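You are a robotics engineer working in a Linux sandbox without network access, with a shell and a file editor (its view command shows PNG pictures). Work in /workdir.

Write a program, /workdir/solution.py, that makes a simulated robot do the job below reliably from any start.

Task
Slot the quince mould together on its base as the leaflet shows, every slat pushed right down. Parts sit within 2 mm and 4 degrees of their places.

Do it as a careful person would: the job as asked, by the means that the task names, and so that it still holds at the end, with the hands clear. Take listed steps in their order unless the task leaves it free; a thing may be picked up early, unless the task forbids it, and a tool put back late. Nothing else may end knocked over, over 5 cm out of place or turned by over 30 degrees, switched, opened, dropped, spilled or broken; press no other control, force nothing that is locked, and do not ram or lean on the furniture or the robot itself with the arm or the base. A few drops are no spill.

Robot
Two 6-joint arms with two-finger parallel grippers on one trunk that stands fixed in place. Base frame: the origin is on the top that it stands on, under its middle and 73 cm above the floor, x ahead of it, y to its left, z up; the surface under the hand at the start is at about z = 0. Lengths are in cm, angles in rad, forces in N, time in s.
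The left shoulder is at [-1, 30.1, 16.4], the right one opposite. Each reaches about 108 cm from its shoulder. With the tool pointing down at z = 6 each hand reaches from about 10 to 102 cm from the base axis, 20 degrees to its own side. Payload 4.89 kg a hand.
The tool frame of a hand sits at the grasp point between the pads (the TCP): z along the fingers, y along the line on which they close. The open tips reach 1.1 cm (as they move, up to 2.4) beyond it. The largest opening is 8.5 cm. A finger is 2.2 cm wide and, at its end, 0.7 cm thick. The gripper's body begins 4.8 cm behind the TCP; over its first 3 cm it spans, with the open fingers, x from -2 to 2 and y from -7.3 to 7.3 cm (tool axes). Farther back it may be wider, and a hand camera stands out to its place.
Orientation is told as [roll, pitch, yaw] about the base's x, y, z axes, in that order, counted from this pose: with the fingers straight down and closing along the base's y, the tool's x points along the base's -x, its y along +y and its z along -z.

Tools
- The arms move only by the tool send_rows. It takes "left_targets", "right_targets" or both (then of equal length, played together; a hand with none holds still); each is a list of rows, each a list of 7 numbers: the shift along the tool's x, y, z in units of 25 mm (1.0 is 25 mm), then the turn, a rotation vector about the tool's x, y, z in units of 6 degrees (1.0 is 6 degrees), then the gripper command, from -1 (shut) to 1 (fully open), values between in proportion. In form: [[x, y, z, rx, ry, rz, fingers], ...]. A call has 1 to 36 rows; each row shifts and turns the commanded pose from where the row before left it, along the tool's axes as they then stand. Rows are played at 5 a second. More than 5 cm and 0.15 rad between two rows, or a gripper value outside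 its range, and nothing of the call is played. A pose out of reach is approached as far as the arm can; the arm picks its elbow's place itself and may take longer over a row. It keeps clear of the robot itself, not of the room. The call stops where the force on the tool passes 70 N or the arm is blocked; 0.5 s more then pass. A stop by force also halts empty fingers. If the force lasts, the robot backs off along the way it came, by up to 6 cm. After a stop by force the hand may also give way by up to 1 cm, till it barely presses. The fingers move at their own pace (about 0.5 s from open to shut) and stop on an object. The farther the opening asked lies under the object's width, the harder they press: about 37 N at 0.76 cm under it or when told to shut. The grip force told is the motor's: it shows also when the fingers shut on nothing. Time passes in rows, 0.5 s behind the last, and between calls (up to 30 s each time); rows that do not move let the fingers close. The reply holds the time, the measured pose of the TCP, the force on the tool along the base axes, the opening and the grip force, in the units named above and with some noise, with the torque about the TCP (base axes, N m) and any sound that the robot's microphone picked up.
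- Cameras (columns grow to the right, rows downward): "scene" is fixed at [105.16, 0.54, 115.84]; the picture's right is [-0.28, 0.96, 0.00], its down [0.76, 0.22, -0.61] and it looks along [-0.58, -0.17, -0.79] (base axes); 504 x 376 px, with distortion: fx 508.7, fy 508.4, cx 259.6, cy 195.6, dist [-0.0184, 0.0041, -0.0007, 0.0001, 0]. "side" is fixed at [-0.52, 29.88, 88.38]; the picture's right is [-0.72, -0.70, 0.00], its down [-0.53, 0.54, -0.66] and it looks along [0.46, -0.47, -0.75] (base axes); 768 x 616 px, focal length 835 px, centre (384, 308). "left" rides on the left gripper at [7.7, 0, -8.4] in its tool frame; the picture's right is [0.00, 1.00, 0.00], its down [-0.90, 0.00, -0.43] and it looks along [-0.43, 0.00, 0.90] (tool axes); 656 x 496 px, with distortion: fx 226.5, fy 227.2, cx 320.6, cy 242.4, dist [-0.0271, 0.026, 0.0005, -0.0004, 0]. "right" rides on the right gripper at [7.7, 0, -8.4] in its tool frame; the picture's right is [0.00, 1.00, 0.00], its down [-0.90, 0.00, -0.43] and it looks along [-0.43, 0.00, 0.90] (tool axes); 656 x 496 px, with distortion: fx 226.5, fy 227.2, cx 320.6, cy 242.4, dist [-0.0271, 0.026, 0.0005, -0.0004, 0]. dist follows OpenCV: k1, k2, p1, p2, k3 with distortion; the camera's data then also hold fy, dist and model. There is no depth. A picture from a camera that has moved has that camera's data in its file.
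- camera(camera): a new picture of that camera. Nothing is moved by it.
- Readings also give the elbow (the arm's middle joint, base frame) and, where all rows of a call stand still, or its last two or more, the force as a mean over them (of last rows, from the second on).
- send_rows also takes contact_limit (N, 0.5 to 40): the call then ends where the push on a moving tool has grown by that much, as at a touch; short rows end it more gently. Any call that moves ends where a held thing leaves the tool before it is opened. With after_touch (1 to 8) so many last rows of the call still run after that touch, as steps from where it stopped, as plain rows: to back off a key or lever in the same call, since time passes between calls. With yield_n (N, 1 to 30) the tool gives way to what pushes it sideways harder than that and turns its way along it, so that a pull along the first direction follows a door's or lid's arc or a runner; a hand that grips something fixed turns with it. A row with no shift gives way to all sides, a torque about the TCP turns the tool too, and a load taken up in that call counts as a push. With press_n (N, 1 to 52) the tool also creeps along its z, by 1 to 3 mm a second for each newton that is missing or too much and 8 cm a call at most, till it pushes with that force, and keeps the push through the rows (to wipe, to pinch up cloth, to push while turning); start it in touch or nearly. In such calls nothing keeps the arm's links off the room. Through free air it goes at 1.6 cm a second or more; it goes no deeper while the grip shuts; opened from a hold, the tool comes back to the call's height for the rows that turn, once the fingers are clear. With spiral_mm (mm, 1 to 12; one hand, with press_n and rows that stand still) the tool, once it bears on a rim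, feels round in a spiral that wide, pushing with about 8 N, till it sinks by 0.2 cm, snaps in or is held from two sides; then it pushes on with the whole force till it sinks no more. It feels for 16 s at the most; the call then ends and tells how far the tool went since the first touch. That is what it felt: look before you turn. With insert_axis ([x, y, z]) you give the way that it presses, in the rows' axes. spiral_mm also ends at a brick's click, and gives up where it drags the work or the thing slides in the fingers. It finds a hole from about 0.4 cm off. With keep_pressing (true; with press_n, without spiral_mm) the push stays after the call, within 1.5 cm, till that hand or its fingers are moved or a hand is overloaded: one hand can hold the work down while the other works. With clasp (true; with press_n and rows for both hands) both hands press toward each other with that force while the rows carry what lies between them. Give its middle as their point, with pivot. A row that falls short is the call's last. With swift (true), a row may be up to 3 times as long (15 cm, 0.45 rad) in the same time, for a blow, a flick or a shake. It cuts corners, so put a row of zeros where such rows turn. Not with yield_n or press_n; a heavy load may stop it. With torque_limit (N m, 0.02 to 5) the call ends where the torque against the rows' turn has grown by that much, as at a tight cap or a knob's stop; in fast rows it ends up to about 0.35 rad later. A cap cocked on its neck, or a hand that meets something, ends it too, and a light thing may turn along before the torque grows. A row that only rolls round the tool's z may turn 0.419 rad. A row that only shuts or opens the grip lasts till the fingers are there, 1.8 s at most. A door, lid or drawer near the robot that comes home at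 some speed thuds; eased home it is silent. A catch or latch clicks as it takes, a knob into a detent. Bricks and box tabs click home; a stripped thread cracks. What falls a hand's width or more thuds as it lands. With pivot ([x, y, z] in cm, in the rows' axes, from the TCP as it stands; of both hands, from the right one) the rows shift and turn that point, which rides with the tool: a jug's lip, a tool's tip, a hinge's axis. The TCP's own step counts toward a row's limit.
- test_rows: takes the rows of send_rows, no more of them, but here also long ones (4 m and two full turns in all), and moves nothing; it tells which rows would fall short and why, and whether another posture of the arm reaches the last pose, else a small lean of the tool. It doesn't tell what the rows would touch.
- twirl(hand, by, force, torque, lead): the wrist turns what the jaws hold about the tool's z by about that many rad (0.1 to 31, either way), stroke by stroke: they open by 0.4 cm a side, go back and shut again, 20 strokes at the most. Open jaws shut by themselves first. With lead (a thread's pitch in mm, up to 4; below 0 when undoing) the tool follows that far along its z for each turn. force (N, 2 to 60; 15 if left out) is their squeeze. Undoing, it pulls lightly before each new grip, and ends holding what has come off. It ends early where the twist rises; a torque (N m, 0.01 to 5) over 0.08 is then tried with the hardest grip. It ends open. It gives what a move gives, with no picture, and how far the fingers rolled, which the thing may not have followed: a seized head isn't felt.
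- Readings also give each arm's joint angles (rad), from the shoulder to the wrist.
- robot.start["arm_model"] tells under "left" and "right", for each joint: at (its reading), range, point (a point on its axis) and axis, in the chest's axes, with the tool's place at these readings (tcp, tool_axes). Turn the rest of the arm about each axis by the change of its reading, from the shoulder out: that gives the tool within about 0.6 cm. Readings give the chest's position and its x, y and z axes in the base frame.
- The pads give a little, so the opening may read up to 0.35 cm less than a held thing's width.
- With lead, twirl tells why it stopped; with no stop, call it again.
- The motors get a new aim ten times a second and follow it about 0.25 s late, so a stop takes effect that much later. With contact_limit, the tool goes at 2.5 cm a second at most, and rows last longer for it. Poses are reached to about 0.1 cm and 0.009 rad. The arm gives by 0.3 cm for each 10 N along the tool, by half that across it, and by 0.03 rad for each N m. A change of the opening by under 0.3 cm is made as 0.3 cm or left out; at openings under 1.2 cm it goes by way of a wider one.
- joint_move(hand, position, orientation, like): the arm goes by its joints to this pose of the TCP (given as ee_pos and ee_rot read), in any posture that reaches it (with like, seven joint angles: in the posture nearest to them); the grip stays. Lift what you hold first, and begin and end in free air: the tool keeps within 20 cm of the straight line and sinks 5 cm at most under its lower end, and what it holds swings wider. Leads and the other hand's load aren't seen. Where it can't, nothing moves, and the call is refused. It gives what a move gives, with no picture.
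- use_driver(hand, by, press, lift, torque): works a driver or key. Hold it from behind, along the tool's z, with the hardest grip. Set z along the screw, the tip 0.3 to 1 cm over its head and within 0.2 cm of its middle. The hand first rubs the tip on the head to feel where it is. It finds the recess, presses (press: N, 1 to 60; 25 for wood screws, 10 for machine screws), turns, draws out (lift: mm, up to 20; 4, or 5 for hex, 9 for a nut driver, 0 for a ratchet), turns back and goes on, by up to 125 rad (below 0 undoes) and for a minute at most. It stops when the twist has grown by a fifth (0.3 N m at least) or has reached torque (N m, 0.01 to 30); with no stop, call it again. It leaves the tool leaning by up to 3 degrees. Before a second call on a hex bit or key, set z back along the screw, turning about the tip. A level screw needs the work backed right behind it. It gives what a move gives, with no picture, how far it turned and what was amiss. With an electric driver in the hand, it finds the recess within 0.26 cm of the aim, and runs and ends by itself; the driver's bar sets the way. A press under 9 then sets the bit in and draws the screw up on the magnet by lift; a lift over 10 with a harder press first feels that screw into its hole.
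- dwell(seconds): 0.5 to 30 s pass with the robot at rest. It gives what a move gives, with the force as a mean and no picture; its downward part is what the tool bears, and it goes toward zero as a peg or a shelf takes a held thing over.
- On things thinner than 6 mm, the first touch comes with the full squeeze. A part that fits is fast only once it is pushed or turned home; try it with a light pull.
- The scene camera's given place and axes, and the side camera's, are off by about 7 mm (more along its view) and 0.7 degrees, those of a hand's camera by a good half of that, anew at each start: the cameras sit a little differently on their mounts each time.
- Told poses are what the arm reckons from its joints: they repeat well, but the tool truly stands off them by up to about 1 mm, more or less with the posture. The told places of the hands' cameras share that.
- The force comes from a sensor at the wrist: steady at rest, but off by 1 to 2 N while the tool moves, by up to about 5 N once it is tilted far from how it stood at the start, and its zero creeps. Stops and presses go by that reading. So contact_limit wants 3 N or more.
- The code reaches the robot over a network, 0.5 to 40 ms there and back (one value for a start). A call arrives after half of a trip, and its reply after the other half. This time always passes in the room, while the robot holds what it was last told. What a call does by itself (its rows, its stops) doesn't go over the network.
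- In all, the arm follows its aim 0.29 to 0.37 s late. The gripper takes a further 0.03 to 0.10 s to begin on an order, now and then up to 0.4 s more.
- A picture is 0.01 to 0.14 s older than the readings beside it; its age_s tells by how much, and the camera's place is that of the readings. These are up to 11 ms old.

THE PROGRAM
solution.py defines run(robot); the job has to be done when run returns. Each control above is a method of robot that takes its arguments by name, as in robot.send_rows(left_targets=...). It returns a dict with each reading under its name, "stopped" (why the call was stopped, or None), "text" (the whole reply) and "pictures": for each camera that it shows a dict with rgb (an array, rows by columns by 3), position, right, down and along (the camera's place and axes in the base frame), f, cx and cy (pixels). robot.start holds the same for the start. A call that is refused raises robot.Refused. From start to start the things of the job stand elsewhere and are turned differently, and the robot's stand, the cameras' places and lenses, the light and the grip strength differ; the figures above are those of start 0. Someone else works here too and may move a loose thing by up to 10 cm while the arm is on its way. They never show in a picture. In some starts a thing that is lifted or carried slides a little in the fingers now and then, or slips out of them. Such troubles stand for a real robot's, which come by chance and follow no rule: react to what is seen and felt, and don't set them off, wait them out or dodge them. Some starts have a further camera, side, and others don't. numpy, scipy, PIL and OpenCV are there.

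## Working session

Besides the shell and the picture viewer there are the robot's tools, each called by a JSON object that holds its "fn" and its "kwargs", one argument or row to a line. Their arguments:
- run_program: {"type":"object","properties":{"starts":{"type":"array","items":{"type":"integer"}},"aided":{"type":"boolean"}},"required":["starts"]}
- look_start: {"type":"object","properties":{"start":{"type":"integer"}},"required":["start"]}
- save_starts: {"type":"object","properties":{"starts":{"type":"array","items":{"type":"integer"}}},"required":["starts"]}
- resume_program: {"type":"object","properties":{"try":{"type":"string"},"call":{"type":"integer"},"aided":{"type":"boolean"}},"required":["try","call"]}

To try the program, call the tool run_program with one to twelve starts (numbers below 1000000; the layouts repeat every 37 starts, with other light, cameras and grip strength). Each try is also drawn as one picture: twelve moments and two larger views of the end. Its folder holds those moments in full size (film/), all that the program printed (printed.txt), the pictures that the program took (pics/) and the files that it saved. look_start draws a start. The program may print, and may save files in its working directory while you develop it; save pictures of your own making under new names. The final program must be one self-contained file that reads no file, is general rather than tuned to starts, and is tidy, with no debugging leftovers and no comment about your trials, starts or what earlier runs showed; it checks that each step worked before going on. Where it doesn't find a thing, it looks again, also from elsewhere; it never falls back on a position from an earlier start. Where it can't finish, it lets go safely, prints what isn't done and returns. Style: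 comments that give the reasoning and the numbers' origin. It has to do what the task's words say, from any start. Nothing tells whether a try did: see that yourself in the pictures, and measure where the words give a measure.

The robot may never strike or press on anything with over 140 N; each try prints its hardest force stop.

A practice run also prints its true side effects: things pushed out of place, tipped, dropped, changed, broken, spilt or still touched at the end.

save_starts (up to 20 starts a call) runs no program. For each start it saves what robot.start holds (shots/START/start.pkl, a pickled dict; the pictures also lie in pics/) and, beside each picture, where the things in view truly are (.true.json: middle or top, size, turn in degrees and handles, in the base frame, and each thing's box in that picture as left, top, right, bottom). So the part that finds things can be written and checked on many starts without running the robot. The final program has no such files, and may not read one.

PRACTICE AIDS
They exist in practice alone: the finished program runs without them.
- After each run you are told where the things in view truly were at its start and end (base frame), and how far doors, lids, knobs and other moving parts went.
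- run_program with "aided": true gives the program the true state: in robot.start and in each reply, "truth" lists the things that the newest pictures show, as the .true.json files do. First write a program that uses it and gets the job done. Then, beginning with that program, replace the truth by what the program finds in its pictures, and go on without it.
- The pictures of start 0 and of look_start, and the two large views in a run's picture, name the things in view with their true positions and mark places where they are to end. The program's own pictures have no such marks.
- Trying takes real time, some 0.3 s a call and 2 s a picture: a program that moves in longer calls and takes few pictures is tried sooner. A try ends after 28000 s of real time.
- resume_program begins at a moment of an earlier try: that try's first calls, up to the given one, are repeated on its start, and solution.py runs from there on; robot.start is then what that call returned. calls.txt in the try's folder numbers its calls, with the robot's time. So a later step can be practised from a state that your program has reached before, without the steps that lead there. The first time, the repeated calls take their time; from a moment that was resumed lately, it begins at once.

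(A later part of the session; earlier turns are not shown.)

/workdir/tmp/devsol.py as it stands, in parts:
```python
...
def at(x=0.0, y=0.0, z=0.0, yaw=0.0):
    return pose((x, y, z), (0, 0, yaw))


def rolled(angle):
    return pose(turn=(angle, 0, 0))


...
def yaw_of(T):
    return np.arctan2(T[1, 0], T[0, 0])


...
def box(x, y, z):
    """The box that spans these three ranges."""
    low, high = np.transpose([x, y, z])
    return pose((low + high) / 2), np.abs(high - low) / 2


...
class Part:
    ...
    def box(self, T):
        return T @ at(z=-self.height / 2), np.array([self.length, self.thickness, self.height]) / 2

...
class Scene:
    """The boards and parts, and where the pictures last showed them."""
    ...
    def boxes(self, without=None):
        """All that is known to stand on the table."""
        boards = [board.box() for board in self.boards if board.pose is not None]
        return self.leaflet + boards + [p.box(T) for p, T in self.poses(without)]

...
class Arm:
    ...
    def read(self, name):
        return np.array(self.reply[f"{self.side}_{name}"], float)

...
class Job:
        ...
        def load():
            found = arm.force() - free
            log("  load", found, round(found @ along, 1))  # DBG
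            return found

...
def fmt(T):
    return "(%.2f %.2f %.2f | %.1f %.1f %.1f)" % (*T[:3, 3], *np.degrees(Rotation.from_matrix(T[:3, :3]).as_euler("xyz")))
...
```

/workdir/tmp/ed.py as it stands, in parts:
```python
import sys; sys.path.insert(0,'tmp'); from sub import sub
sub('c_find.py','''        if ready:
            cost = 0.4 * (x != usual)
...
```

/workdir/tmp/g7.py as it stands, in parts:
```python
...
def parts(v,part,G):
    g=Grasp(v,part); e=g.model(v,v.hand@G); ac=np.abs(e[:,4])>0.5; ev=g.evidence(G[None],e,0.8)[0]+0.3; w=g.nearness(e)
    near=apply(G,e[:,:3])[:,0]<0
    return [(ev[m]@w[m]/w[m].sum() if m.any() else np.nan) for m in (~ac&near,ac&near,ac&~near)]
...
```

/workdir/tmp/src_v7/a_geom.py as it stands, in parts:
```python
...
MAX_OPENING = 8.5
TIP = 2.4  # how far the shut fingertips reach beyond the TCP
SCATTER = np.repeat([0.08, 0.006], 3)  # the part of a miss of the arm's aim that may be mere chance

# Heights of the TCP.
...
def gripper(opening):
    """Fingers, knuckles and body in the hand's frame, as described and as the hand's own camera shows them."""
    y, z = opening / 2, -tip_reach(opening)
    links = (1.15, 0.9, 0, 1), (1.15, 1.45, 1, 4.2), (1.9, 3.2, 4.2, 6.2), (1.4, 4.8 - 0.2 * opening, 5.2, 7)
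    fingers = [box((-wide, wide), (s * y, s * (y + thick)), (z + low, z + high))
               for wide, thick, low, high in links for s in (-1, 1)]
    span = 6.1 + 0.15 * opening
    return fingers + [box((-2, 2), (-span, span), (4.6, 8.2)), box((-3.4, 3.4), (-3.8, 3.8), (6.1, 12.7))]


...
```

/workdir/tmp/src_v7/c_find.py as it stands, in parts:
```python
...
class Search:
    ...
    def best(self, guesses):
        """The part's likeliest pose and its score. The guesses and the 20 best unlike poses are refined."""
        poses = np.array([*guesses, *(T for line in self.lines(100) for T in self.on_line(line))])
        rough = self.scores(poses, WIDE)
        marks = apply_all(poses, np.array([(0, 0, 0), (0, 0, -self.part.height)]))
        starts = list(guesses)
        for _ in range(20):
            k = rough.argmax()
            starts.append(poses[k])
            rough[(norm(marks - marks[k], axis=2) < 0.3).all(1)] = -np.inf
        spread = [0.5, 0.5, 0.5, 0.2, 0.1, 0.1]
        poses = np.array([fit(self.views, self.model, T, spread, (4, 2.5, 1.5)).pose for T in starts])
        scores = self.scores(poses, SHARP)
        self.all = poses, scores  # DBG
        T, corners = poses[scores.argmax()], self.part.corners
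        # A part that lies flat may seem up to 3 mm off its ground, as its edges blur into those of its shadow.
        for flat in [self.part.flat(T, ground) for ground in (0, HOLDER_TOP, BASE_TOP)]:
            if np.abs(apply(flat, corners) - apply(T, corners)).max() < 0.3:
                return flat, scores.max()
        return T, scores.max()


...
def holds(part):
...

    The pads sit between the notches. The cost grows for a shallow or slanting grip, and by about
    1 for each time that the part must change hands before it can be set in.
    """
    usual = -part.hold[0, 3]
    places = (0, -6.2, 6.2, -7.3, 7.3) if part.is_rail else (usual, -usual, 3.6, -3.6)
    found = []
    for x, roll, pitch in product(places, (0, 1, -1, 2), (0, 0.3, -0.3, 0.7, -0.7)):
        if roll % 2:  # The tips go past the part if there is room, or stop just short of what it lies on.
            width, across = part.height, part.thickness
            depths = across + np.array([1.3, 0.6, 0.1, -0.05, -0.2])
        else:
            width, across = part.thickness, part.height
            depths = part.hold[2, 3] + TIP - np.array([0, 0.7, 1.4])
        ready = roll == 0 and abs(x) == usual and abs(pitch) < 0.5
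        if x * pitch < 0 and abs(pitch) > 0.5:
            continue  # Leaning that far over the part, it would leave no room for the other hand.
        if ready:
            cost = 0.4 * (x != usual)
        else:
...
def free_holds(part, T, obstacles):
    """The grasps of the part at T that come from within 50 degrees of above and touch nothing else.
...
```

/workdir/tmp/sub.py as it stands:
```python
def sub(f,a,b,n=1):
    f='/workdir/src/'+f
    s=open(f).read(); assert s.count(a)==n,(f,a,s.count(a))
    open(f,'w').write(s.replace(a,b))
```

```bash
cd /workdir && python3 - <<'EOF'
import sys
sys.path.insert(0,'tmp')
from sub import sub
sub('c_find.py', '''may seem up to 3 mm off its ground''', '''may seem up to 4 mm off its ground''')
sub('c_find.py', '''corners)).max() < 0.3:''', '''corners)).max() < 0.45:''')
sub('c_find.py', '''        if roll % 2:  # The tips go past the part if there is room, or stop just short of what it lies on.
            width, across = part.height, part.thickness
            depths = across + np.array([1.3, 0.6, 0.1, -0.05, -0.2])
''', '''        if roll % 2:  # The tips' lowest corners go past the part, or stop just short of what it lies on.
            width, across = part.height, part.thickness
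            depths = across + np.array([1.3, 0.6, 0.1, -0.05, -0.2]) - 1.15 * abs(np.sin(pitch))
''')
EOF
cat > tmp/p3.py <<'EOF'
# holds of a flat slat in the channel of a recorded state
import sys,glob,types,pickle,re,time,numpy as np
np.set_printoptions(precision=1,suppress=True,linewidth=200)
s=''.join(open(f).read() for f in sorted(glob.glob('/workdir/src/[a-z]_*.py'))); D=types.ModuleType('m'); exec(compile(s,'src','exec'),D.__dict__)
globals().update({k:v for k,v in D.__dict__.items() if not k.startswith('__')})
st=pickle.load(open(f'/workdir/runs/{sys.argv[1]}/states.pkl','rb'))[-1]; sc=Scene()
for b,T in zip(sc.boards,st['boards']): b.pose=T
for p,w in zip(sc.parts,st['where']): p.where=w
part=sc.parts[st['part']]
obs=sc.boxes(without=part)+[box((-50,150),(-100,100),(-10,0)),box((-9,7),(22,38),(0,24)),box((-9,7),(-38,-22),(0,24))]
for x in (28,25.6,23,20.2,17.5):
    T=at(x,float(sys.argv[2]),0.3,float(sys.argv[3]))@rolled(np.pi/2)@at(z=2.25)
    print(x,[(float(round(h.cost,1)),fmt(Q@inv(h.grasp))) for h,Q,_ in sorted(free_holds(part,T,obs),key=lambda f:f[0].cost) if abs(yaw_of(Q@inv(h.grasp)))<2][:3])
EOF
python3 tmp/p3.py 038_start74 -24.6 0.01;  python3 tmp/p3.py 038_start77 -24.95 0.055
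```

```text
28 [(5.5, '(23.76 -24.64 2.47 | 0.0 -17.2 0.6)'), (5.5, '(23.76 -24.64 2.62 | 0.0 -17.2 0.6)')]
25.6 [(1.8, '(23.20 -24.62 2.23 | 0.0 0.0 0.6)'), (1.9, '(23.20 -24.62 2.38 | 0.0 0.0 0.6)'), (2.2, '(22.64 -24.63 2.47 | 0.0 17.2 0.6)')]
23 [(2.2, '(20.04 -24.63 2.47 | 0.0 17.2 0.6)'), (2.2, '(20.04 -24.63 2.62 | 0.0 17.2 0.6)'), (2.5, '(21.24 -24.62 2.47 | 0.0 17.2 0.6)')]
20.2 [(1.7, '(23.24 -24.57 2.47 | 0.0 17.2 0.6)'), (1.7, '(23.80 -24.56 2.23 | 0.0 0.0 0.6)'), (1.8, '(23.24 -24.57 2.62 | 0.0 17.2 0.6)')]
17.5 [(1.7, '(20.54 -24.57 2.47 | 0.0 17.2 0.6)'), (1.7, '(21.74 -24.56 2.47 | 0.0 17.2 0.6)'), (1.8, '(20.54 -24.57 2.62 | 0.0 17.2 0.6)')]
28 [(0.7, '(25.60 -25.08 2.23 | 0.0 0.0 3.2)'), (0.8, '(25.60 -25.08 2.38 | 0.0 0.0 3.2)'), (1.2, '(24.41 -25.15 2.23 | 0.0 0.0 3.2)')]
25.6 [(2.1, '(23.20 -25.08 2.23 | 0.0 0.0 3.2)'), (2.1, '(23.20 -25.08 2.38 | 0.0 0.0 3.2)'), (2.2, '(22.65 -25.11 2.47 | 0.0 17.2 3.2)')]
23 [(1.1, '(25.40 -24.82 2.23 | 0.0 0.0 3.2)'), (1.2, '(25.40 -24.82 2.38 | 0.0 0.0 3.2)'), (1.7, '(26.04 -24.78 2.47 | 0.0 17.2 3.2)')]
20.2 [(1.7, '(23.24 -24.78 2.47 | 0.0 17.2 3.2)'), (1.7, '(24.44 -24.72 2.47 | 0.0 17.2 3.2)'), (1.8, '(23.24 -24.78 2.62 | 0.0 17.2 3.2)')]
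17.5 [(1.7, '(20.54 -24.78 2.47 | 0.0 17.2 3.2)'), (1.8, '(20.54 -24.78 2.62 | 0.0 17.2 3.2)'), (2.3, '(21.74 -24.72 2.47 | 0.0 17.2 3.2)')]
```

```bash
cd /workdir && python3 - <<'EOF'
import sys
sys.path.insert(0,'tmp')
from sub import sub
sub('a_geom.py', '''TIP = 2.4  # how far the shut fingertips reach beyond the TCP
''', '''TIP = 2.4  # how far the shut fingertips reach beyond the TCP
FINGER = 1.15  # half a finger's width, with half a millimetre to spare
''')
sub('a_geom.py', '''links = (1.15, 0.9, 0, 1), (1.15, 1.45, 1, 4.2),''', '''links = (FINGER, 0.9, 0, 1), (FINGER, 1.45, 1, 4.2),''')
sub('c_find.py', '''- 1.15 * abs(np.sin(pitch))''', '''- FINGER * abs(np.sin(pitch))''')
EOF
python3 build.py drop "rng.sample(range(7),2)" c7a "(3,7)" && echo ok
```

```text
ok
```

{"fn": "run_program", "kwargs": {
  "starts": [74,77,81,82,83,84],
  "aided": true
}}

```text
start 74: the program ran to its end; ended at 665 s after 392 calls; force stops 0; side effects: none; picture: runs/039_start74/film.png
truly, at the start (base frame, cm): mould base middle [35.1, -8.9, 1.3], turned -87.0 degrees; side rail middle [32.6, 21.2, 3.4], turned 0.0 degrees; middle rail middle [32.6, 16.4, 3.4], turned 0.0 degrees; side rail middle [32.6, 11.6, 3.4], turned 0.0 degrees; end slat middle [34.3, -29.6, 3.1], turned 0.0 degrees; thin slat middle [34.4, -34.4, 3.1], turned 0.0 degrees; thin slat middle [34.4, -39.2, 3.1], turned 0.0 degrees; end slat middle [34.4, -44.0, 3.1], turned 0.0 degrees; mould leaflet middle [55.5, -10.0, 13.3], turned -90.0 degrees; slat holder middle [34.4, -36.8, 0.9], turned -90.0 degrees; rail holder middle [32.6, 16.4, 0.9], turned -90.0 degrees
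truly, at the end (base frame, cm): mould base middle [35.1, -8.9, 1.3], turned -87.0 degrees; side rail middle [40.7, -8.6, 4.5], turned -87.0 degrees; middle rail middle [35.1, -8.8, 4.5], turned -87.0 degrees; side rail middle [29.5, -9.1, 4.5], turned -87.0 degrees; end slat middle [34.7, 0.5, 4.9], turned 3.0 degrees; thin slat middle [35.0, -5.8, 4.9], turned 3.0 degrees; thin slat middle [35.3, -11.9, 4.9], turned 3.0 degrees; end slat middle [35.6, -18.1, 4.9], turned 3.0 degrees; slat holder middle [34.4, -36.8, 0.9], turned -90.0 degrees

start 77: the program ran to its end; ended at 864 s after 456 calls; force stops 0; side effects: none; picture: runs/039_start77/film.png
truly, at the start (base frame, cm): mould base middle [33.7, -8.5, 1.3], turned 69.0 degrees; side rail middle [37.1, 21.4, 3.4], turned 2.0 degrees; middle rail middle [37.2, 16.6, 3.4], turned 2.0 degrees; side rail middle [37.4, 11.8, 3.4], turned 2.0 degrees; end slat middle [37.1, -28.6, 3.1], turned 3.0 degrees; thin slat middle [37.4, -33.3, 3.1], turned 3.0 degrees; thin slat middle [37.6, -38.1, 3.1], turned 3.0 degrees; end slat middle [37.9, -42.9, 3.1], turned 3.0 degrees; mould leaflet middle [61.4, -8.5, 13.3], turned -89.0 degrees; slat holder middle [37.5, -35.7, 0.9], turned -87.0 degrees; rail holder middle [37.2, 16.6, 0.9], turned -88.0 degrees
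truly, at the end (base frame, cm): mould base middle [33.7, -8.5, 1.3], turned 69.0 degrees; side rail middle [28.5, -6.6, 4.5], turned 69.0 degrees; middle rail middle [33.7, -8.6, 4.5], turned 69.0 degrees; side rail middle [38.9, -10.6, 4.5], turned 69.0 degrees; end slat middle [30.4, -17.3, 4.9], turned -21.0 degrees; thin slat middle [32.6, -11.5, 4.9], turned -21.0 degrees; thin slat middle [34.8, -5.7, 4.9], turned -21.0 degrees; end slat middle [37.0, 0.1, 4.9], turned -21.0 degrees; slat holder middle [37.6, -35.9, 0.9], turned -86.0 degrees

start 81: the program ran to its end; ended at 662 s after 374 calls; force stops 0; side effects: none; picture: runs/039_start81/film.png
truly, at the start (base frame, cm): mould base middle [33.4, -7.2, 1.3], turned -98.0 degrees; side rail middle [32.6, 21.2, 3.4], turned 0.0 degrees; middle rail middle [32.6, 16.4, 3.4], turned 0.0 degrees; side rail middle [32.6, 11.6, 3.4], turned 0.0 degrees; end slat middle [34.5, -29.5, 3.1], turned 4.0 degrees; thin slat middle [34.8, -34.3, 3.1], turned 4.0 degrees; thin slat middle [35.2, -39.1, 3.1], turned 4.0 degrees; end slat middle [35.5, -43.8, 3.1], turned 4.0 degrees; mould leaflet middle [56.3, -8.7, 13.3], turned -91.0 degrees; slat holder middle [35.0, -36.7, 0.9], turned -86.0 degrees; rail holder middle [32.6, 16.4, 0.9], turned -90.0 degrees
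truly, at the end (base frame, cm): mould base middle [33.4, -7.3, 1.3], turned -98.0 degrees; side rail middle [27.9, -6.6, 4.5], turned 82.0 degrees; middle rail middle [33.4, -7.3, 4.5], turned 82.0 degrees; side rail middle [39.0, -8.1, 4.5], turned 82.0 degrees; end slat middle [32.2, -16.5, 4.9], turned -8.0 degrees; thin slat middle [33.0, -10.4, 4.9], turned -8.0 degrees; thin slat middle [33.9, -4.3, 4.9], turned -8.0 degrees; end slat middle [34.6, 1.9, 4.9], turned -7.0 degrees; slat holder middle [35.0, -36.6, 0.9], turned -86.0 degrees

start 82: the program ran to its end; ended at 1633 s after 1416 calls; force stops 0; side effects: none; picture: runs/039_start82/film.png
truly, at the start (base frame, cm): mould base middle [24.2, -9.1, 1.3], turned -127.0 degrees; side rail middle [27.3, 21.1, 3.4], turned 1.0 degrees; middle rail middle [27.3, 16.3, 3.4], turned 1.0 degrees; side rail middle [27.4, 11.5, 3.4], turned 1.0 degrees; end slat middle [27.6, -29.1, 3.1], turned -2.0 degrees; thin slat middle [27.5, -33.9, 3.1], turned -2.0 degrees; thin slat middle [27.3, -38.7, 3.1], turned -2.0 degrees; end slat middle [27.2, -43.5, 3.1], turned -2.0 degrees; mould leaflet middle [51.4, -9.9, 13.3], turned -91.0 degrees; slat holder middle [27.4, -36.3, 0.9], turned -92.0 degrees; rail holder middle [27.3, 16.3, 0.9], turned -89.0 degrees
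truly, at the end (base frame, cm): mould base middle [22.9, -8.7, 1.3], turned -133.0 degrees; side rail middle [18.8, -4.9, 4.5], turned 47.0 degrees; middle rail middle [22.9, -8.7, 4.5], turned 47.0 degrees; side rail middle [27.0, -12.5, 4.5], turned 47.0 degrees; end slat middle [27.3, -30.1, 3.1], turned -1.0 degrees; thin slat middle [20.8, -11.0, 4.9], turned -42.0 degrees; thin slat middle [17.8, -26.1, 1.3], turned -1.0 degrees; end slat middle [27.1, -44.5, 3.1], turned -1.0 degrees; slat holder middle [27.2, -37.3, 0.9], turned -91.0 degrees
Not done: the second thin slat lies where no hand can get at it. Not in place: second thin slat, first end slat, second end slat.

start 83: the program ran to its end; ended at 1343 s after 662 calls; force stops 0; side effects: none; picture: runs/039_start83/film.png
truly, at the start (base frame, cm): mould base middle [37.0, -7.6, 1.3], turned -107.0 degrees; side rail middle [37.6, 21.2, 3.4], turned 0.0 degrees; middle rail middle [37.6, 16.4, 3.4], turned 0.0 degrees; side rail middle [37.6, 11.6, 3.4], turned 0.0 degrees; end slat middle [38.8, -29.9, 3.1], turned 0.0 degrees; thin slat middle [38.8, -34.7, 3.1], turned 0.0 degrees; thin slat middle [38.9, -39.5, 3.1], turned 0.0 degrees; end slat middle [38.9, -44.3, 3.1], turned 0.0 degrees; mould leaflet middle [61.4, -10.0, 13.3], turned -91.0 degrees; slat holder middle [38.8, -37.1, 0.9], turned -90.0 degrees; rail holder middle [37.6, 16.4, 0.9], turned -90.0 degrees
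truly, at the end (base frame, cm): mould base middle [37.0, -7.6, 1.3], turned -107.0 degrees; side rail middle [31.6, -6.1, 4.5], turned 73.0 degrees; middle rail middle [37.0, -7.7, 4.5], turned 73.0 degrees; side rail middle [42.3, -9.3, 4.5], turned 73.0 degrees; end slat middle [34.3, -16.6, 4.9], turned -17.0 degrees; thin slat middle [36.1, -10.7, 4.9], turned -17.0 degrees; thin slat middle [37.8, -4.7, 4.9], turned -17.0 degrees; end slat middle [39.7, 1.2, 4.9], turned -17.0 degrees; slat holder middle [38.8, -37.0, 0.9], turned -90.0 degrees

start 84: the program ran to its end; ended at 761 s after 386 calls; force stops 0; side effects: none; picture: runs/039_start84/film.png
truly, at the start (base frame, cm): mould base middle [22.9, -11.6, 1.3], turned -91.0 degrees; side rail middle [22.6, 21.2, 3.4], turned 0.0 degrees; middle rail middle [22.6, 16.4, 3.4], turned 0.0 degrees; side rail middle [22.6, 11.6, 3.4], turned 0.0 degrees; end slat middle [24.0, -29.8, 3.1], turned 0.0 degrees; thin slat middle [24.0, -34.6, 3.1], turned 0.0 degrees; thin slat middle [24.0, -39.4, 3.1], turned 0.0 degrees; end slat middle [24.0, -44.2, 3.1], turned 0.0 degrees; mould leaflet middle [46.1, -13.7, 13.3], turned -91.0 degrees; rail holder middle [22.6, 16.4, 0.9], turned -90.0 degrees; spinner lid middle [95.0, 3.2, 15.7], turned to -0.0 degrees (shut 0.0, open 100.0)
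truly, at the end (base frame, cm): mould base middle [22.9, -11.6, 1.3], turned -91.0 degrees; side rail middle [22.6, 21.3, 3.4], turned 0.0 degrees; middle rail middle [23.3, -11.7, 4.5], turned 89.0 degrees; side rail middle [19.3, 4.8, 0.5], turned -1.0 degrees; end slat middle [24.0, -29.8, 3.1], turned 0.0 degrees; thin slat middle [24.0, -34.6, 3.1], turned 0.0 degrees; thin slat middle [24.0, -39.4, 3.1], turned 0.0 degrees; end slat middle [24.0, -44.2, 3.1], turned 0.0 degrees; slat holder middle [24.0, -37.0, 0.9], turned -90.0 degrees; mould leaflet middle [46.1, -13.7, 13.3], turned -91.0 degrees
truly, parts that move: spinner lid turns from 0 (shut) to 100 (open) degrees: -0 at the start, -0 to -0 on the way, -0 at the end
Not done: the fingers missed the first side rail. Not in place: first side rail, second side rail, first thin slat, second thin slat, first end slat, second end slat.
```

```bash
cd /workdir && for s in 84 82 83; do echo == $s; grep -E "SETBACK|FOUND|PICK|SLIDE|MEET|STOP|DELIB|missed|STRAI" runs/039_start$s/log.txt | cut -c1-150 | head -48; done
```

```text
== 84
DELIBERATE DROP at row 7 of 16
STOP 107.6 deliberate
SETBACK Setback('the first side rail slipped out of the fingers')
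FOUND first side rail [21, 22, 23, 24, 25, 26] (21.09 5.55 0.50 | -90.0 0.0 -175.5) 0.231
SLIDE left False (34.35 6.58 2.60 | 0.0 0.0 4.5) [-6.181 -0.483 -0.   ] 1.7
FOUND first side rail [28, 29, 30, 31, 32, 33] (15.53 5.14 0.50 | 90.0 0.0 4.6) 0.204
PICK left roll -1 (-7.30 1.61 -2.60 | -90.0 0.0 0.0) at (8.26 4.54 2.11 | 0.0 0.0 4.6) 7.0 0.85
MEET left (20.70 1.14 26.14 | -45.0 0.0 0.0) taker roll 0 (0.00 0.00 -0.66 | 0.0 0.0 0.0) (28.00 -1.37 26.37 | 45.0 0.0 0.0)
  missed 0.0 1.0
SETBACK Setback('the fingers missed the first side rail')
MEET left (20.70 1.14 26.14 | -45.0 0.0 0.0) taker roll 0 (0.00 0.00 -0.66 | 0.0 0.0 0.0) (28.00 -1.37 26.37 | 45.0 0.0 0.0)
  missed 0.0 1.0
SETBACK Setback('the fingers missed the first side rail')
MEET left (20.70 1.14 26.14 | -45.0 0.0 0.0) taker roll 0 (0.00 0.00 -0.66 | 0.0 0.0 0.0) (28.00 -1.37 26.37 | 45.0 0.0 0.0)
  missed 0.0 1.0
SETBACK Setback('the fingers missed the first side rail')
MEET left (20.70 1.14 26.14 | -45.0 0.0 0.0) taker roll 0 (0.00 0.00 -0.66 | 0.0 0.0 0.0) (28.00 -1.37 26.37 | 45.0 0.0 0.0)
  missed 0.0 1.0
SETBACK Setback('the fingers missed the first side rail')
MEET left (20.70 1.14 26.14 | -45.0 0.0 0.0) taker roll 0 (0.00 0.00 -0.66 | 0.0 0.0 0.0) (28.00 -1.37 26.37 | 45.0 0.0 0.0)
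  missed 0.0 1.0
SETBACK Setback('the fingers missed the first side rail')
MEET left (20.70 1.14 26.14 | -45.0 0.0 0.0) taker roll 0 (0.00 0.00 -0.66 | 0.0 0.0 0.0) (28.00 -1.37 26.37 | 45.0 0.0 0.0)
  missed 0.0 1.0
SETBACK Setback('the fingers missed the first side rail')
MEET left (20.69 -1.07 26.14 | -45.0 0.0 17.2) taker roll 0 (0.00 0.00 -0.66 | 0.0 0.0 0.0) (28.41 -1.31 26.37 | 45.0 0.0 17.2)
  missed 0.0 1.0
SETBACK Setback('the fingers missed the first side rail')
MEET left (20.70 1.14 26.14 | -45.0 0.0 0.0) taker roll 0 (0.00 0.00 -0.66 | 0.0 0.0 0.0) (28.00 -1.37 26.37 | 45.0 0.0 0.0)
  missed 0.0 1.0
SETBACK Setback('the fingers missed the first side rail')
MEET left (20.70 1.14 26.14 | -45.0 0.0 0.0) taker roll 0 (0.00 0.00 -0.66 | 0.0 0.0 0.0) (28.00 -1.37 26.37 | 45.0 0.0 0.0)
  missed 0.0 1.0
SETBACK Setback('the fingers missed the first side rail')
MEET left (20.69 -1.07 26.14 | -45.0 0.0 17.2) taker roll 0 (0.00 0.00 -0.66 | 0.0 0.0 0.0) (28.41 -1.31 26.37 | 45.0 0.0 17.2)
  missed 0.0 1.0
SETBACK Setback('the fingers missed the first side rail')
MEET left (21.36 3.24 26.14 | -45.0 0.0 -17.2) taker roll 0 (0.00 0.00 0.04 | 0.0 0.0 0.0) (27.45 -1.78 26.87 | 45.0 0.0 -17.2)
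  missed 0.0 1.0
SETBACK Setback('the fingers missed the first side rail')
MEET left (20.70 1.14 26.14 | -45.0 0.0 0.0) taker roll 0 (0.00 0.00 -0.66 | 0.0 0.0 0.0) (28.00 -1.37 26.37 | 45.0 0.0 0.0)
  missed 0.0 1.0
SETBACK Setback('the fingers missed the first side rail')
MEET left (20.70 1.14 26.14 | -45.0 0.0 0.0) taker roll 0 (0.00 0.00 -0.66 | 0.0 0.0 0.0) (28.00 -1.37 26.37 | 45.0 0.0 0.0)
  missed 0.0 1.0
SETBACK Setback('the fingers missed the first side rail')
MEET left (20.70 1.14 26.14 | -45.0 0.0 0.0) taker roll 0 (0.00 0.00 0.04 | 0.0 0.0 0.0) (28.00 -1.87 26.87 | 45.0 0.0 0.0)
  missed 0.0 1.0
== 82
DELIBERATE DROP at row 4 of 11
STOP 116.5 deliberate
SETBACK Setback('the first side rail slipped out of the fingers')
FOUND first side rail [23, 24, 25, 26, 27, 28] (29.40 4.95 2.79 | 79.8 9.1 2.0) 0.166
PICK left roll -1 (-6.20 0.96 -2.60 | -90.0 0.0 0.0) at (23.43 4.91 4.70 | -10.2 9.1 2.0) 7.0 0.63
MEET left (21.80 0.68 25.68 | -45.0 0.0 0.0) taker roll 0 (0.00 0.00 -0.66 | 0.0 0.0 0.0) (28.00 -1.37 26.37 | 45.0 0.0 0.0)
DELIBERATE DROP at row 7 of 13
STOP 374.3 deliberate
SETBACK Setback('the second thin slat slipped out of the fingers')
FOUND second thin slat [65, 66, 67, 68, 69, 70] (28.13 -26.35 1.72 | -51.4 -1.8 -180.0) 0.131
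FOUND second thin slat [71, 72, 73, 74, 75, 76] (28.15 -26.35 1.69 | 52.0 2.0 0.1) 0.106
SLIDE right False (37.43 -26.34 4.40 | 0.0 0.0 0.0) [-3.7   -0.001 -0.   ] 8.3
FOUND second thin slat [78, 79, 80, 81, 82, 83] (27.80 -26.29 1.65 | 51.5 1.8 -0.4) 0.108
SLIDE right True (27.81 -26.11 4.58 | 0.0 0.0 -0.4) [ 6.2   -0.043 -0.   ] 10.0
FOUND second thin slat [85, 86, 87, 88, 89, 90] (28.65 -26.55 1.52 | 56.2 1.5 -0.4) 0.131
SLIDE right True (28.66 -26.38 4.47 | 0.0 0.0 -0.4) [-3.7    0.026  0.   ] 10.5
FOUND second thin slat [92, 93, 94, 95, 96, 97] (27.07 -26.73 1.32 | 56.5 0.5 -0.6) 0.135
SLIDE right False (36.37 -26.82 4.40 | 0.0 0.0 -0.6) [-3.7    0.039  0.   ] 12.7
FOUND second thin slat [99, 100, 101, 102, 103, 104] (24.03 -26.70 1.30 | 56.1 0.5 -0.8) 0.136
SLIDE right False (33.33 -26.83 4.40 | 0.0 0.0 -0.8) [-3.7   0.05  0.  ] 9.4
FOUND second thin slat [106, 107, 108, 109, 110, 111] (22.44 -26.25 1.31 | -58.3 -0.4 178.5) 0.157
SLIDE right False (32.04 -26.50 2.60 | 0.0 0.0 88.5) [-3.699  0.098  0.   ] 9.9
FOUND second thin slat [113, 114, 115, 116, 117, 118] (22.18 -26.26 1.24 | -59.3 -0.3 178.6) 0.146
SLIDE right False (31.50 -25.68 2.60 | 0.0 0.0 -1.4) [-3.699  0.087  0.   ] 14.0
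FOUND second thin slat [120, 121, 122, 123, 124, 125] (21.76 -26.23 1.27 | -59.4 -0.2 178.7) 0.158
SLIDE right False (31.36 -26.46 2.60 | 0.0 0.0 88.7) [-3.699  0.085  0.   ] 18.0
FOUND second thin slat [127, 128, 129, 130, 131, 132] (21.53 -26.24 1.28 | -59.1 -0.1 178.6) 0.145
SLIDE right False (31.13 -26.47 2.60 | 0.0 0.0 88.6) [-3.699  0.09   0.   ] 22.1
FOUND second thin slat [134, 135, 136, 137, 138, 139] (21.26 -26.23 1.28 | 59.0 -0.1 -1.4) 0.138
SLIDE right False (30.86 -26.47 2.60 | 0.0 0.0 88.6) [-3.699  0.092  0.   ] 26.1
FOUND second thin slat [141, 142, 143, 144, 145, 146] (21.02 -26.27 1.31 | 57.7 0.2 -1.1) 0.134
SLIDE right False (30.32 -26.44 4.40 | 0.0 0.0 -1.1) [-3.699  0.069  0.   ] 30.1
FOUND second thin slat [148, 149, 150, 151, 152, 153] (20.67 -26.17 1.31 | 57.9 -0.5 -2.1) 0.139
SLIDE right False (29.97 -26.51 4.40 | 0.0 0.0 -2.1) [-3.698  0.133  0.   ] 26.1
FOUND second thin slat [155, 156, 157, 158, 159, 160] (20.39 -26.10 1.27 | -61.3 0.6 177.8) 0.132
SLIDE right False (29.69 -26.46 4.40 | 0.0 0.0 -2.2) [-3.697  0.144  0.   ] 30.2
FOUND second thin slat [162, 163, 164, 165, 166] (20.15 -25.99 1.24 | 61.5 -0.7 -2.5) 0.176
SLIDE right False (29.74 -26.41 2.60 | 0.0 0.0 87.5) [-3.696  0.163  0.   ] 30.3
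FOUND second thin slat [168, 169, 170, 171, 172] (19.81 -26.09 1.28 | -60.1 0.7 177.9) 0.18
SLIDE right False (29.10 -26.42 4.40 | 0.0 0.0 -2.1) [-3.698  0.133  0.   ] 30.3
FOUND second thin slat [174, 175, 176, 177, 178] (19.06 -26.18 1.25 | -58.2 0.3 179.2) 0.171
SLIDE right False (28.36 -26.32 4.40 | 0.0 0.0 -0.8) [-3.7    0.053  0.   ] 22.5
FOUND second thin slat [180, 181, 182, 183, 184] (18.58 -26.17 1.26 | -58.0 0.4 179.2) 0.169
SLIDE right False (27.88 -26.30 4.40 | 0.0 0.0 -0.8) [-3.7    0.051  0.   ] 18.6
FOUND second thin slat [186, 187, 188, 189, 190] (17.68 -26.15 1.21 | 58.3 -0.3 -0.8) 0.176
== 83
DELIBERATE DROP at row 6 of 14
STOP 69.1 deliberate
SETBACK Setback('the middle rail slipped out of the fingers')
FOUND middle rail [15, 16, 17, 18, 19, 20] (38.84 6.61 2.31 | -66.8 -6.1 177.7) 0.123
SLIDE left True (38.87 6.73 5.28 | 0.0 0.0 -2.3) [-3.697  0.149  0.   ] 10.2
FOUND middle rail [22, 23, 24, 25, 26, 27] (38.69 6.61 2.30 | -66.8 -6.0 177.6) 0.127
SLIDE left False (25.40 7.18 4.40 | 0.0 0.0 -2.4) [ 2.997 -0.128  0.   ] 11.2
FOUND middle rail [29, 30, 31, 32, 33, 34] (40.90 6.56 2.14 | -69.2 -5.5 178.1) 0.103
SLIDE left True (40.94 6.67 5.12 | 0.0 0.0 -1.9) [-3.698  0.124  0.   ] 10.2
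FOUND middle rail [36, 37, 38, 39, 40, 41] (38.69 6.67 2.32 | -67.6 -6.3 178.8) 0.119
SLIDE left False (38.60 2.57 5.20 | 0.0 0.0 -1.2) [0.063 2.999 0.   ] 11.3
FOUND middle rail [43, 44, 45, 46, 47, 48] (38.64 6.98 2.25 | -69.1 -6.2 179.5) 0.127
SLIDE left True (38.67 7.09 5.23 | 0.0 0.0 -0.5) [-0.025 -3.     0.   ] 13.5
FOUND middle rail [50, 51, 52, 53, 54, 55] (38.76 6.82 2.24 | -66.9 -5.6 176.5) 0.119
SLIDE left True (38.79 6.94 5.21 | 0.0 0.0 -3.5) [ 2.994 -0.182  0.   ] 13.5
FOUND middle rail [57, 58, 59, 60, 61, 62] (40.71 6.62 2.12 | -68.1 -5.1 176.0) 0.12
SLIDE left False (27.44 7.55 4.40 | 0.0 0.0 -4.0) [ 2.993 -0.209  0.   ] 11.2
FOUND middle rail [64, 65, 66, 67, 68, 69] (43.00 6.73 1.96 | -70.8 -4.7 177.4) 0.099
SLIDE left True (43.03 6.83 4.95 | 0.0 0.0 -2.6) [-3.696  0.166  0.   ] 10.2
FOUND middle rail [71, 72, 73, 74, 75, 76] (39.62 6.78 2.16 | -66.8 -5.3 176.0) 0.126
SLIDE left False (39.33 2.69 5.20 | 0.0 0.0 -4.0) [0.212 2.993 0.   ] 15.3
FOUND middle rail [78, 79, 80, 81, 82, 83] (38.01 20.70 2.10 | 90.0 0.0 178.8) 0.063
FOUND middle rail [84, 85, 86, 87, 88, 89] (37.63 24.52 3.43 | 22.8 0.0 -1.3) 0.053
PICK right roll 1 (-6.20 -1.96 -2.60 | 90.0 0.0 0.0) at (31.81 20.84 4.06 | 0.0 -0.0 -1.2) 7.0 0.99
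  missed 0.99 5.2
SETBACK Setback('the fingers missed the middle rail')
FOUND middle rail [91, 92, 93, 94, 95, 96] (40.29 7.49 2.46 | 18.8 -0.0 173.7) 0.069
FOUND middle rail [97, 98, 99, 100, 101, 102] (40.21 7.52 2.50 | 18.3 -0.0 173.8) 0.107
PICK left roll 0 (7.30 0.00 0.73 | 0.0 0.0 0.0) at (47.59 7.77 5.66 | -18.3 0.0 -6.2) 1.2999999999999998 3.06
MEET left (35.30 2.36 27.36 | -45.0 0.0 0.0) taker roll 1 (-6.20 -0.46 -2.60 | 90.0 0.0 0.0) (21.80 -0.33 25.33 | 45.0 0.0 0.0)
MEET right (21.80 -0.33 25.33 | 45.0 0.0 0.0) taker roll 0 (0.00 0.00 -0.67 | 0.0 0.0 0.0) (28.00 1.37 26.37 | -45.0 0.0 0.0)
SETBACK Setback('the rail holder has moved')
DELIBERATE DROP at row 4 of 11
STOP 1034.8 deliberate
SETBACK Setback('the first thin slat slipped out of the fingers')
FOUND first thin slat [133, 134, 135, 136, 137, 138] (38.98 -34.61 3.08 | -0.3 0.0 0.4) 0.075
FOUND first thin slat [139, 140, 141, 142, 143, 144] (38.96 -34.59 2.99 | 0.3 0.1 0.4) 0.068
PICK right roll 0 (2.40 0.00 -0.47 | 0.0 0.0 0.0) at (41.38 -34.58 4.86 | -0.3 0.0 0.4) 2.4 -1.07
```

```bash
cd /workdir && awk '/^PICK/{p=1} p' runs/039_start84/log.txt | head -24 | cut -c1-420; sed -n 1,30p dbg.py
```

```text
PICK left roll -1 (-7.30 1.61 -2.60 | -90.0 0.0 0.0) at (8.26 4.54 2.11 | 0.0 0.0 4.6) 7.0 0.85
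T 34 228.4 hand (8.26 4.58 6.14 | -0.1 0.0 4.7) [('mould base', [22.9, -11.6, 1.3], -91.0, 0), ('side rail', [22.6, 21.3, 3.4], 0.0, 0), ('middle rail', [23.3, -11.7, 4.5], 89.0, 12), ('side rail', [15.6, 5.1, 0.5], 5.0, 90), ('end slat', [24.0, -29.8, 3.1], 0.0, 0), ('thin slat', [24.0, -34.6, 3.1], 0.0, 0), ('thin slat', [24.0, -39.4, 3.1], 0.0, 0), ('end slat', [24.0, -44.2, 3.1], 0.0, 0), ('rail holder', [22.6, 1
MEET left (20.70 1.14 26.14 | -45.0 0.0 0.0) taker roll 0 (0.00 0.00 -0.66 | 0.0 0.0 0.0) (28.00 -1.37 26.37 | 45.0 0.0 0.0)
T 35 241.4 hand (20.65 1.15 26.17 | -44.8 -0.2 0.1) [('mould base', [22.9, -11.6, 1.3], -91.0, 0), ('side rail', [22.6, 21.3, 3.4], 0.0, 0), ('middle rail', [23.3, -11.7, 4.5], 89.0, 12), ('side rail', [26.9, 2.6, 27.6], 23.0, 46), ('end slat', [24.0, -29.8, 3.1], 0.0, 0), ('thin slat', [24.0, -34.6, 3.1], 0.0, 0), ('thin slat', [24.0, -39.4, 3.1], 0.0, 0), ('end slat', [24.0, -44.2, 3.1], 0.0, 0), ('rail holder', [2
T 36 245.7 hand (27.97 -7.68 32.77 | 45.0 0.0 -0.2) [('mould base', [22.9, -11.6, 1.3], -91.0, 0), ('side rail', [22.6, 21.3, 3.4], 0.0, 0), ('middle rail', [23.3, -11.7, 4.5], 89.0, 12), ('side rail', [26.9, 2.5, 27.5], 24.0, 46), ('end slat', [24.0, -29.8, 3.1], 0.0, 0), ('thin slat', [24.0, -34.6, 3.1], 0.0, 0), ('thin slat', [24.0, -39.4, 3.1], 0.0, 0), ('end slat', [24.0, -44.2, 3.1], 0.0, 0), ('rail holder', [2
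  missed 0.0 1.0
SETBACK Setback('the fingers missed the first side rail')
MEET left (20.70 1.14 26.14 | -45.0 0.0 0.0) taker roll 0 (0.00 0.00 -0.66 | 0.0 0.0 0.0) (28.00 -1.37 26.37 | 45.0 0.0 0.0)
T 37 266.5 hand (20.69 1.17 26.11 | -45.1 0.2 0.1) [('mould base', [22.9, -11.6, 1.3], -91.0, 0), ('side rail', [22.6, 21.3, 3.4], 0.0, 0), ('middle rail', [23.3, -11.7, 4.5], 89.0, 12), ('side rail', [26.8, 2.7, 27.6], 25.0, 45), ('end slat', [24.0, -29.8, 3.1], 0.0, 0), ('thin slat', [24.0, -34.6, 3.1], 0.0, 0), ('thin slat', [24.0, -39.4, 3.1], 0.0, 0), ('end slat', [24.0, -44.2, 3.1], 0.0, 0), ('rail holder', [22
T 38 270.8 hand (27.97 -7.66 32.76 | 44.9 -0.1 -0.3) [('mould base', [22.9, -11.6, 1.3], -91.0, 0), ('side rail', [22.6, 21.3, 3.4], 0.0, 0), ('middle rail', [23.3, -11.7, 4.5], 89.0, 12), ('side rail', [26.8, 2.7, 27.6], 25.0, 45), ('end slat', [24.0, -29.8, 3.1], 0.0, 0), ('thin slat', [24.0, -34.6, 3.1], 0.0, 0), ('thin slat', [24.0, -39.4, 3.1], 0.0, 0), ('end slat', [24.0, -44.2, 3.1], 0.0, 0), ('rail holder', [
  missed 0.0 1.0
SETBACK Setback('the fingers missed the first side rail')
MEET left (20.70 1.14 26.14 | -45.0 0.0 0.0) taker roll 0 (0.00 0.00 -0.66 | 0.0 0.0 0.0) (28.00 -1.37 26.37 | 45.0 0.0 0.0)
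T 39 291.6 hand (20.65 1.18 26.13 | -44.9 -0.1 0.1) [('mould base', [22.9, -11.6, 1.3], -91.0, 0), ('side rail', [22.6, 21.3, 3.4], 0.0, 0), ('middle rail', [23.3, -11.7, 4.5], 89.0, 12), ('side rail', [26.8, 2.7, 27.6], 25.0, 45), ('end slat', [24.0, -29.8, 3.1], 0.0, 0), ('thin slat', [24.0, -34.6, 3.1], 0.0, 0), ('thin slat', [24.0, -39.4, 3.1], 0.0, 0), ('end slat', [24.0, -44.2, 3.1], 0.0, 0), ('rail holder', [2
T 40 295.9 hand (27.91 -7.68 32.70 | 44.9 -0.1 0.0) [('mould base', [22.9, -11.6, 1.3], -91.0, 0), ('side rail', [22.6, 21.3, 3.4], 0.0, 0), ('middle rail', [23.3, -11.7, 4.5], 89.0, 12), ('side rail', [26.8, 2.7, 27.6], 25.0, 45), ('end slat', [24.0, -29.8, 3.1], 0.0, 0), ('thin slat', [24.0, -34.6, 3.1], 0.0, 0), ('thin slat', [24.0, -39.4, 3.1], 0.0, 0), ('end slat', [24.0, -44.2, 3.1], 0.0, 0), ('rail holder', [2
  missed 0.0 1.0
SETBACK Setback('the fingers missed the first side rail')
MEET left (20.70 1.14 26.14 | -45.0 0.0 0.0) taker roll 0 (0.00 0.00 -0.66 | 0.0 0.0 0.0) (28.00 -1.37 26.37 | 45.0 0.0 0.0)
T 41 316.7 hand (20.73 1.16 26.08 | -45.1 0.0 0.0) [('mould base', [22.9, -11.6, 1.3], -91.0, 0), ('side rail', [22.6, 21.3, 3.4], 0.0, 0), ('middle rail', [23.3, -11.7, 4.5], 89.0, 12), ('side rail', [26.8, 2.7, 27.5], 25.0, 45), ('end slat', [24.0, -29.8, 3.1], 0.0, 0), ('thin slat', [24.0, -34.6, 3.1], 0.0, 0), ('thin slat', [24.0, -39.4, 3.1], 0.0, 0), ('end slat', [24.0, -44.2, 3.1], 0.0, 0), ('rail holder', [22
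T 42 321.1 hand (27.88 -7.71 32.77 | 45.0 -0.1 -0.3) [('mould base', [22.9, -11.6, 1.3], -91.0, 0), ('side rail', [22.6, 21.3, 3.4], 0.0, 0), ('middle rail', [23.3, -11.7, 4.5], 89.0, 12), ('side rail', [26.8, 2.7, 27.6], 25.0, 45), ('end slat', [24.0, -29.8, 3.1], 0.0, 0), ('thin slat', [24.0, -34.6, 3.1], 0.0, 0), ('thin slat', [24.0, -39.4, 3.1], 0.0, 0), ('end slat', [24.0, -44.2, 3.1], 0.0, 0), ('rail holder', [
  missed 0.0 1.0
SETBACK Setback('the fingers missed the first side rail')
MEET left (20.70 1.14 26.14 | -45.0 0.0 0.0) taker roll 0 (0.00 0.00 -0.66 | 0.0 0.0 0.0) (28.00 -1.37 26.37 | 45.0 0.0 0.0)
T 43 342.1 hand (20.68 1.13 26.13 | -45.1 0.0 0.0) [('mould base', [22.9, -11.6, 1.3], -91.0, 0), ('side rail', [22.6, 21.3, 3.4], 0.0, 0), ('middle rail', [23.3, -11.7, 4.5], 89.0, 12), ('side rail', [26.8, 2.6, 27.6], 25.0, 45), ('end slat', [24.0, -29.8, 3.1], 0.0, 0), ('thin slat', [24.0, -34.6, 3.1], 0.0, 0), ('thin slat', [24.0, -39.4, 3.1], 0.0, 0), ('end slat', [24.0, -44.2, 3.1], 0.0, 0), ('rail holder', [22
import sys, pickle, numpy as np, cv2
sys.path.insert(0,'/workdir/src')
np.set_printoptions(precision=3,suppress=True,linewidth=200)
def overlay(view,edges,boxes=(),sc=2,margin=0.1,im=None,col=(255,0,0)):
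    if im is None: im=cv2.resize(view.rgb.astype(np.uint8),None,fx=sc,fy=sc,interpolation=cv2.INTER_CUBIC)
    uv=view.project(edges[:,:3]); s=view.sees(edges[:,:3],boxes,margin)
    for p,k in zip(uv,s):
        cv2.circle(im,(int(round((p[0]+.5)*sc-.5)),int(round((p[1]+.5)*sc-.5))),1 if sc>1 else 0,col if k else (0,0,255),-1)
    return im
def save(fn,im): cv2.imwrite(fn,np.ascontiguousarray(im[...,::-1]))
sys.path.insert(0,'/workdir/tmp')
def shots(run):
    import devsol
    out=[]
    for side,p,E,w,t in pickle.load(open(f'/workdir/runs/{run}/shots.pkl','rb')):
        p=dict(p); p['rgb']=cv2.imdecode(p.pop('png'),1); v=devsol.View(p,E,w); v.side=side; v.t=t; v.no=len(out); v.pic=p; v.E=E; v.w=w; out.append(v)
    return out
def sheet(fn,ims,cols=2,sc=1):
    ims=[np.asarray(i).astype(np.uint8) for i in ims]
    while len(ims)%cols: ims.append(ims[0]*0)
    M=np.vstack([np.hstack(ims[k:k+cols]) for k in range(0,len(ims),cols)])
    save(fn,cv2.resize(M,None,fx=sc,fy=sc,interpolation=cv2.INTER_AREA if sc<1 else cv2.INTER_CUBIC))
if __name__=='__main__':
    ims=[]
    for a in sys.argv[3:]:
        r,k=a.split(':'); S=shots(r); ims+=[S[int(i)].rgb for i in k.split(',')]
    sheet('/workdir/tmp/a.png',ims,int(sys.argv[1]),float(sys.argv[2]))
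```

```bash
cd /workdir && python3 dbg.py 3 0.8 039_start84:34,35,36 && python3 - <<'EOF'
import cv2,numpy as np,glob
a=cv2.imread('/workdir/tmp/a.png'); print(sorted(glob.glob('/workdir/runs/039_start84/film/*')))
EOF
grep -n "" runs/039_start84/calls.txt | awk '$2>222 && $2<243' | head -20; grep NOTE runs/039_start84/log.txt | head
```

```text
['/workdir/runs/039_start84/film/00_0s.png', '/workdir/runs/039_start84/film/01_30s.png', '/workdir/runs/039_start84/film/02_59s.png', '/workdir/runs/039_start84/film/03_86s.png', '/workdir/runs/039_start84/film/04_112s.png', '/workdir/runs/039_start84/film/05_176s.png', '/workdir/runs/039_start84/film/06_255s.png', '/workdir/runs/039_start84/film/07_321s.png', '/workdir/runs/039_start84/film/08_405s.png', '/workdir/runs/039_start84/film/09_508s.png', '/workdir/runs/039_start84/film/10_628s.png', '/workdir/runs/039_start84/film/11_761s.png']
117:117 225.9 s test_rows
118:118 228.4 s send_rows
119:119 228.5 s camera
120:120 233.6 s send_rows
121:121 235.1 s send_rows
122:122 237.3 s send_rows
123:123 237.5 s test_rows
124:124 241.4 s send_rows
125:125 241.4 s test_rows
NOTE 752.4 left hand out of reach, approached as far as the arm can row 17 (row 17: the arm would meet the robot's body; short by 0.3 cm and 0.0 rad)
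NOTE 753.9 heard thud
```

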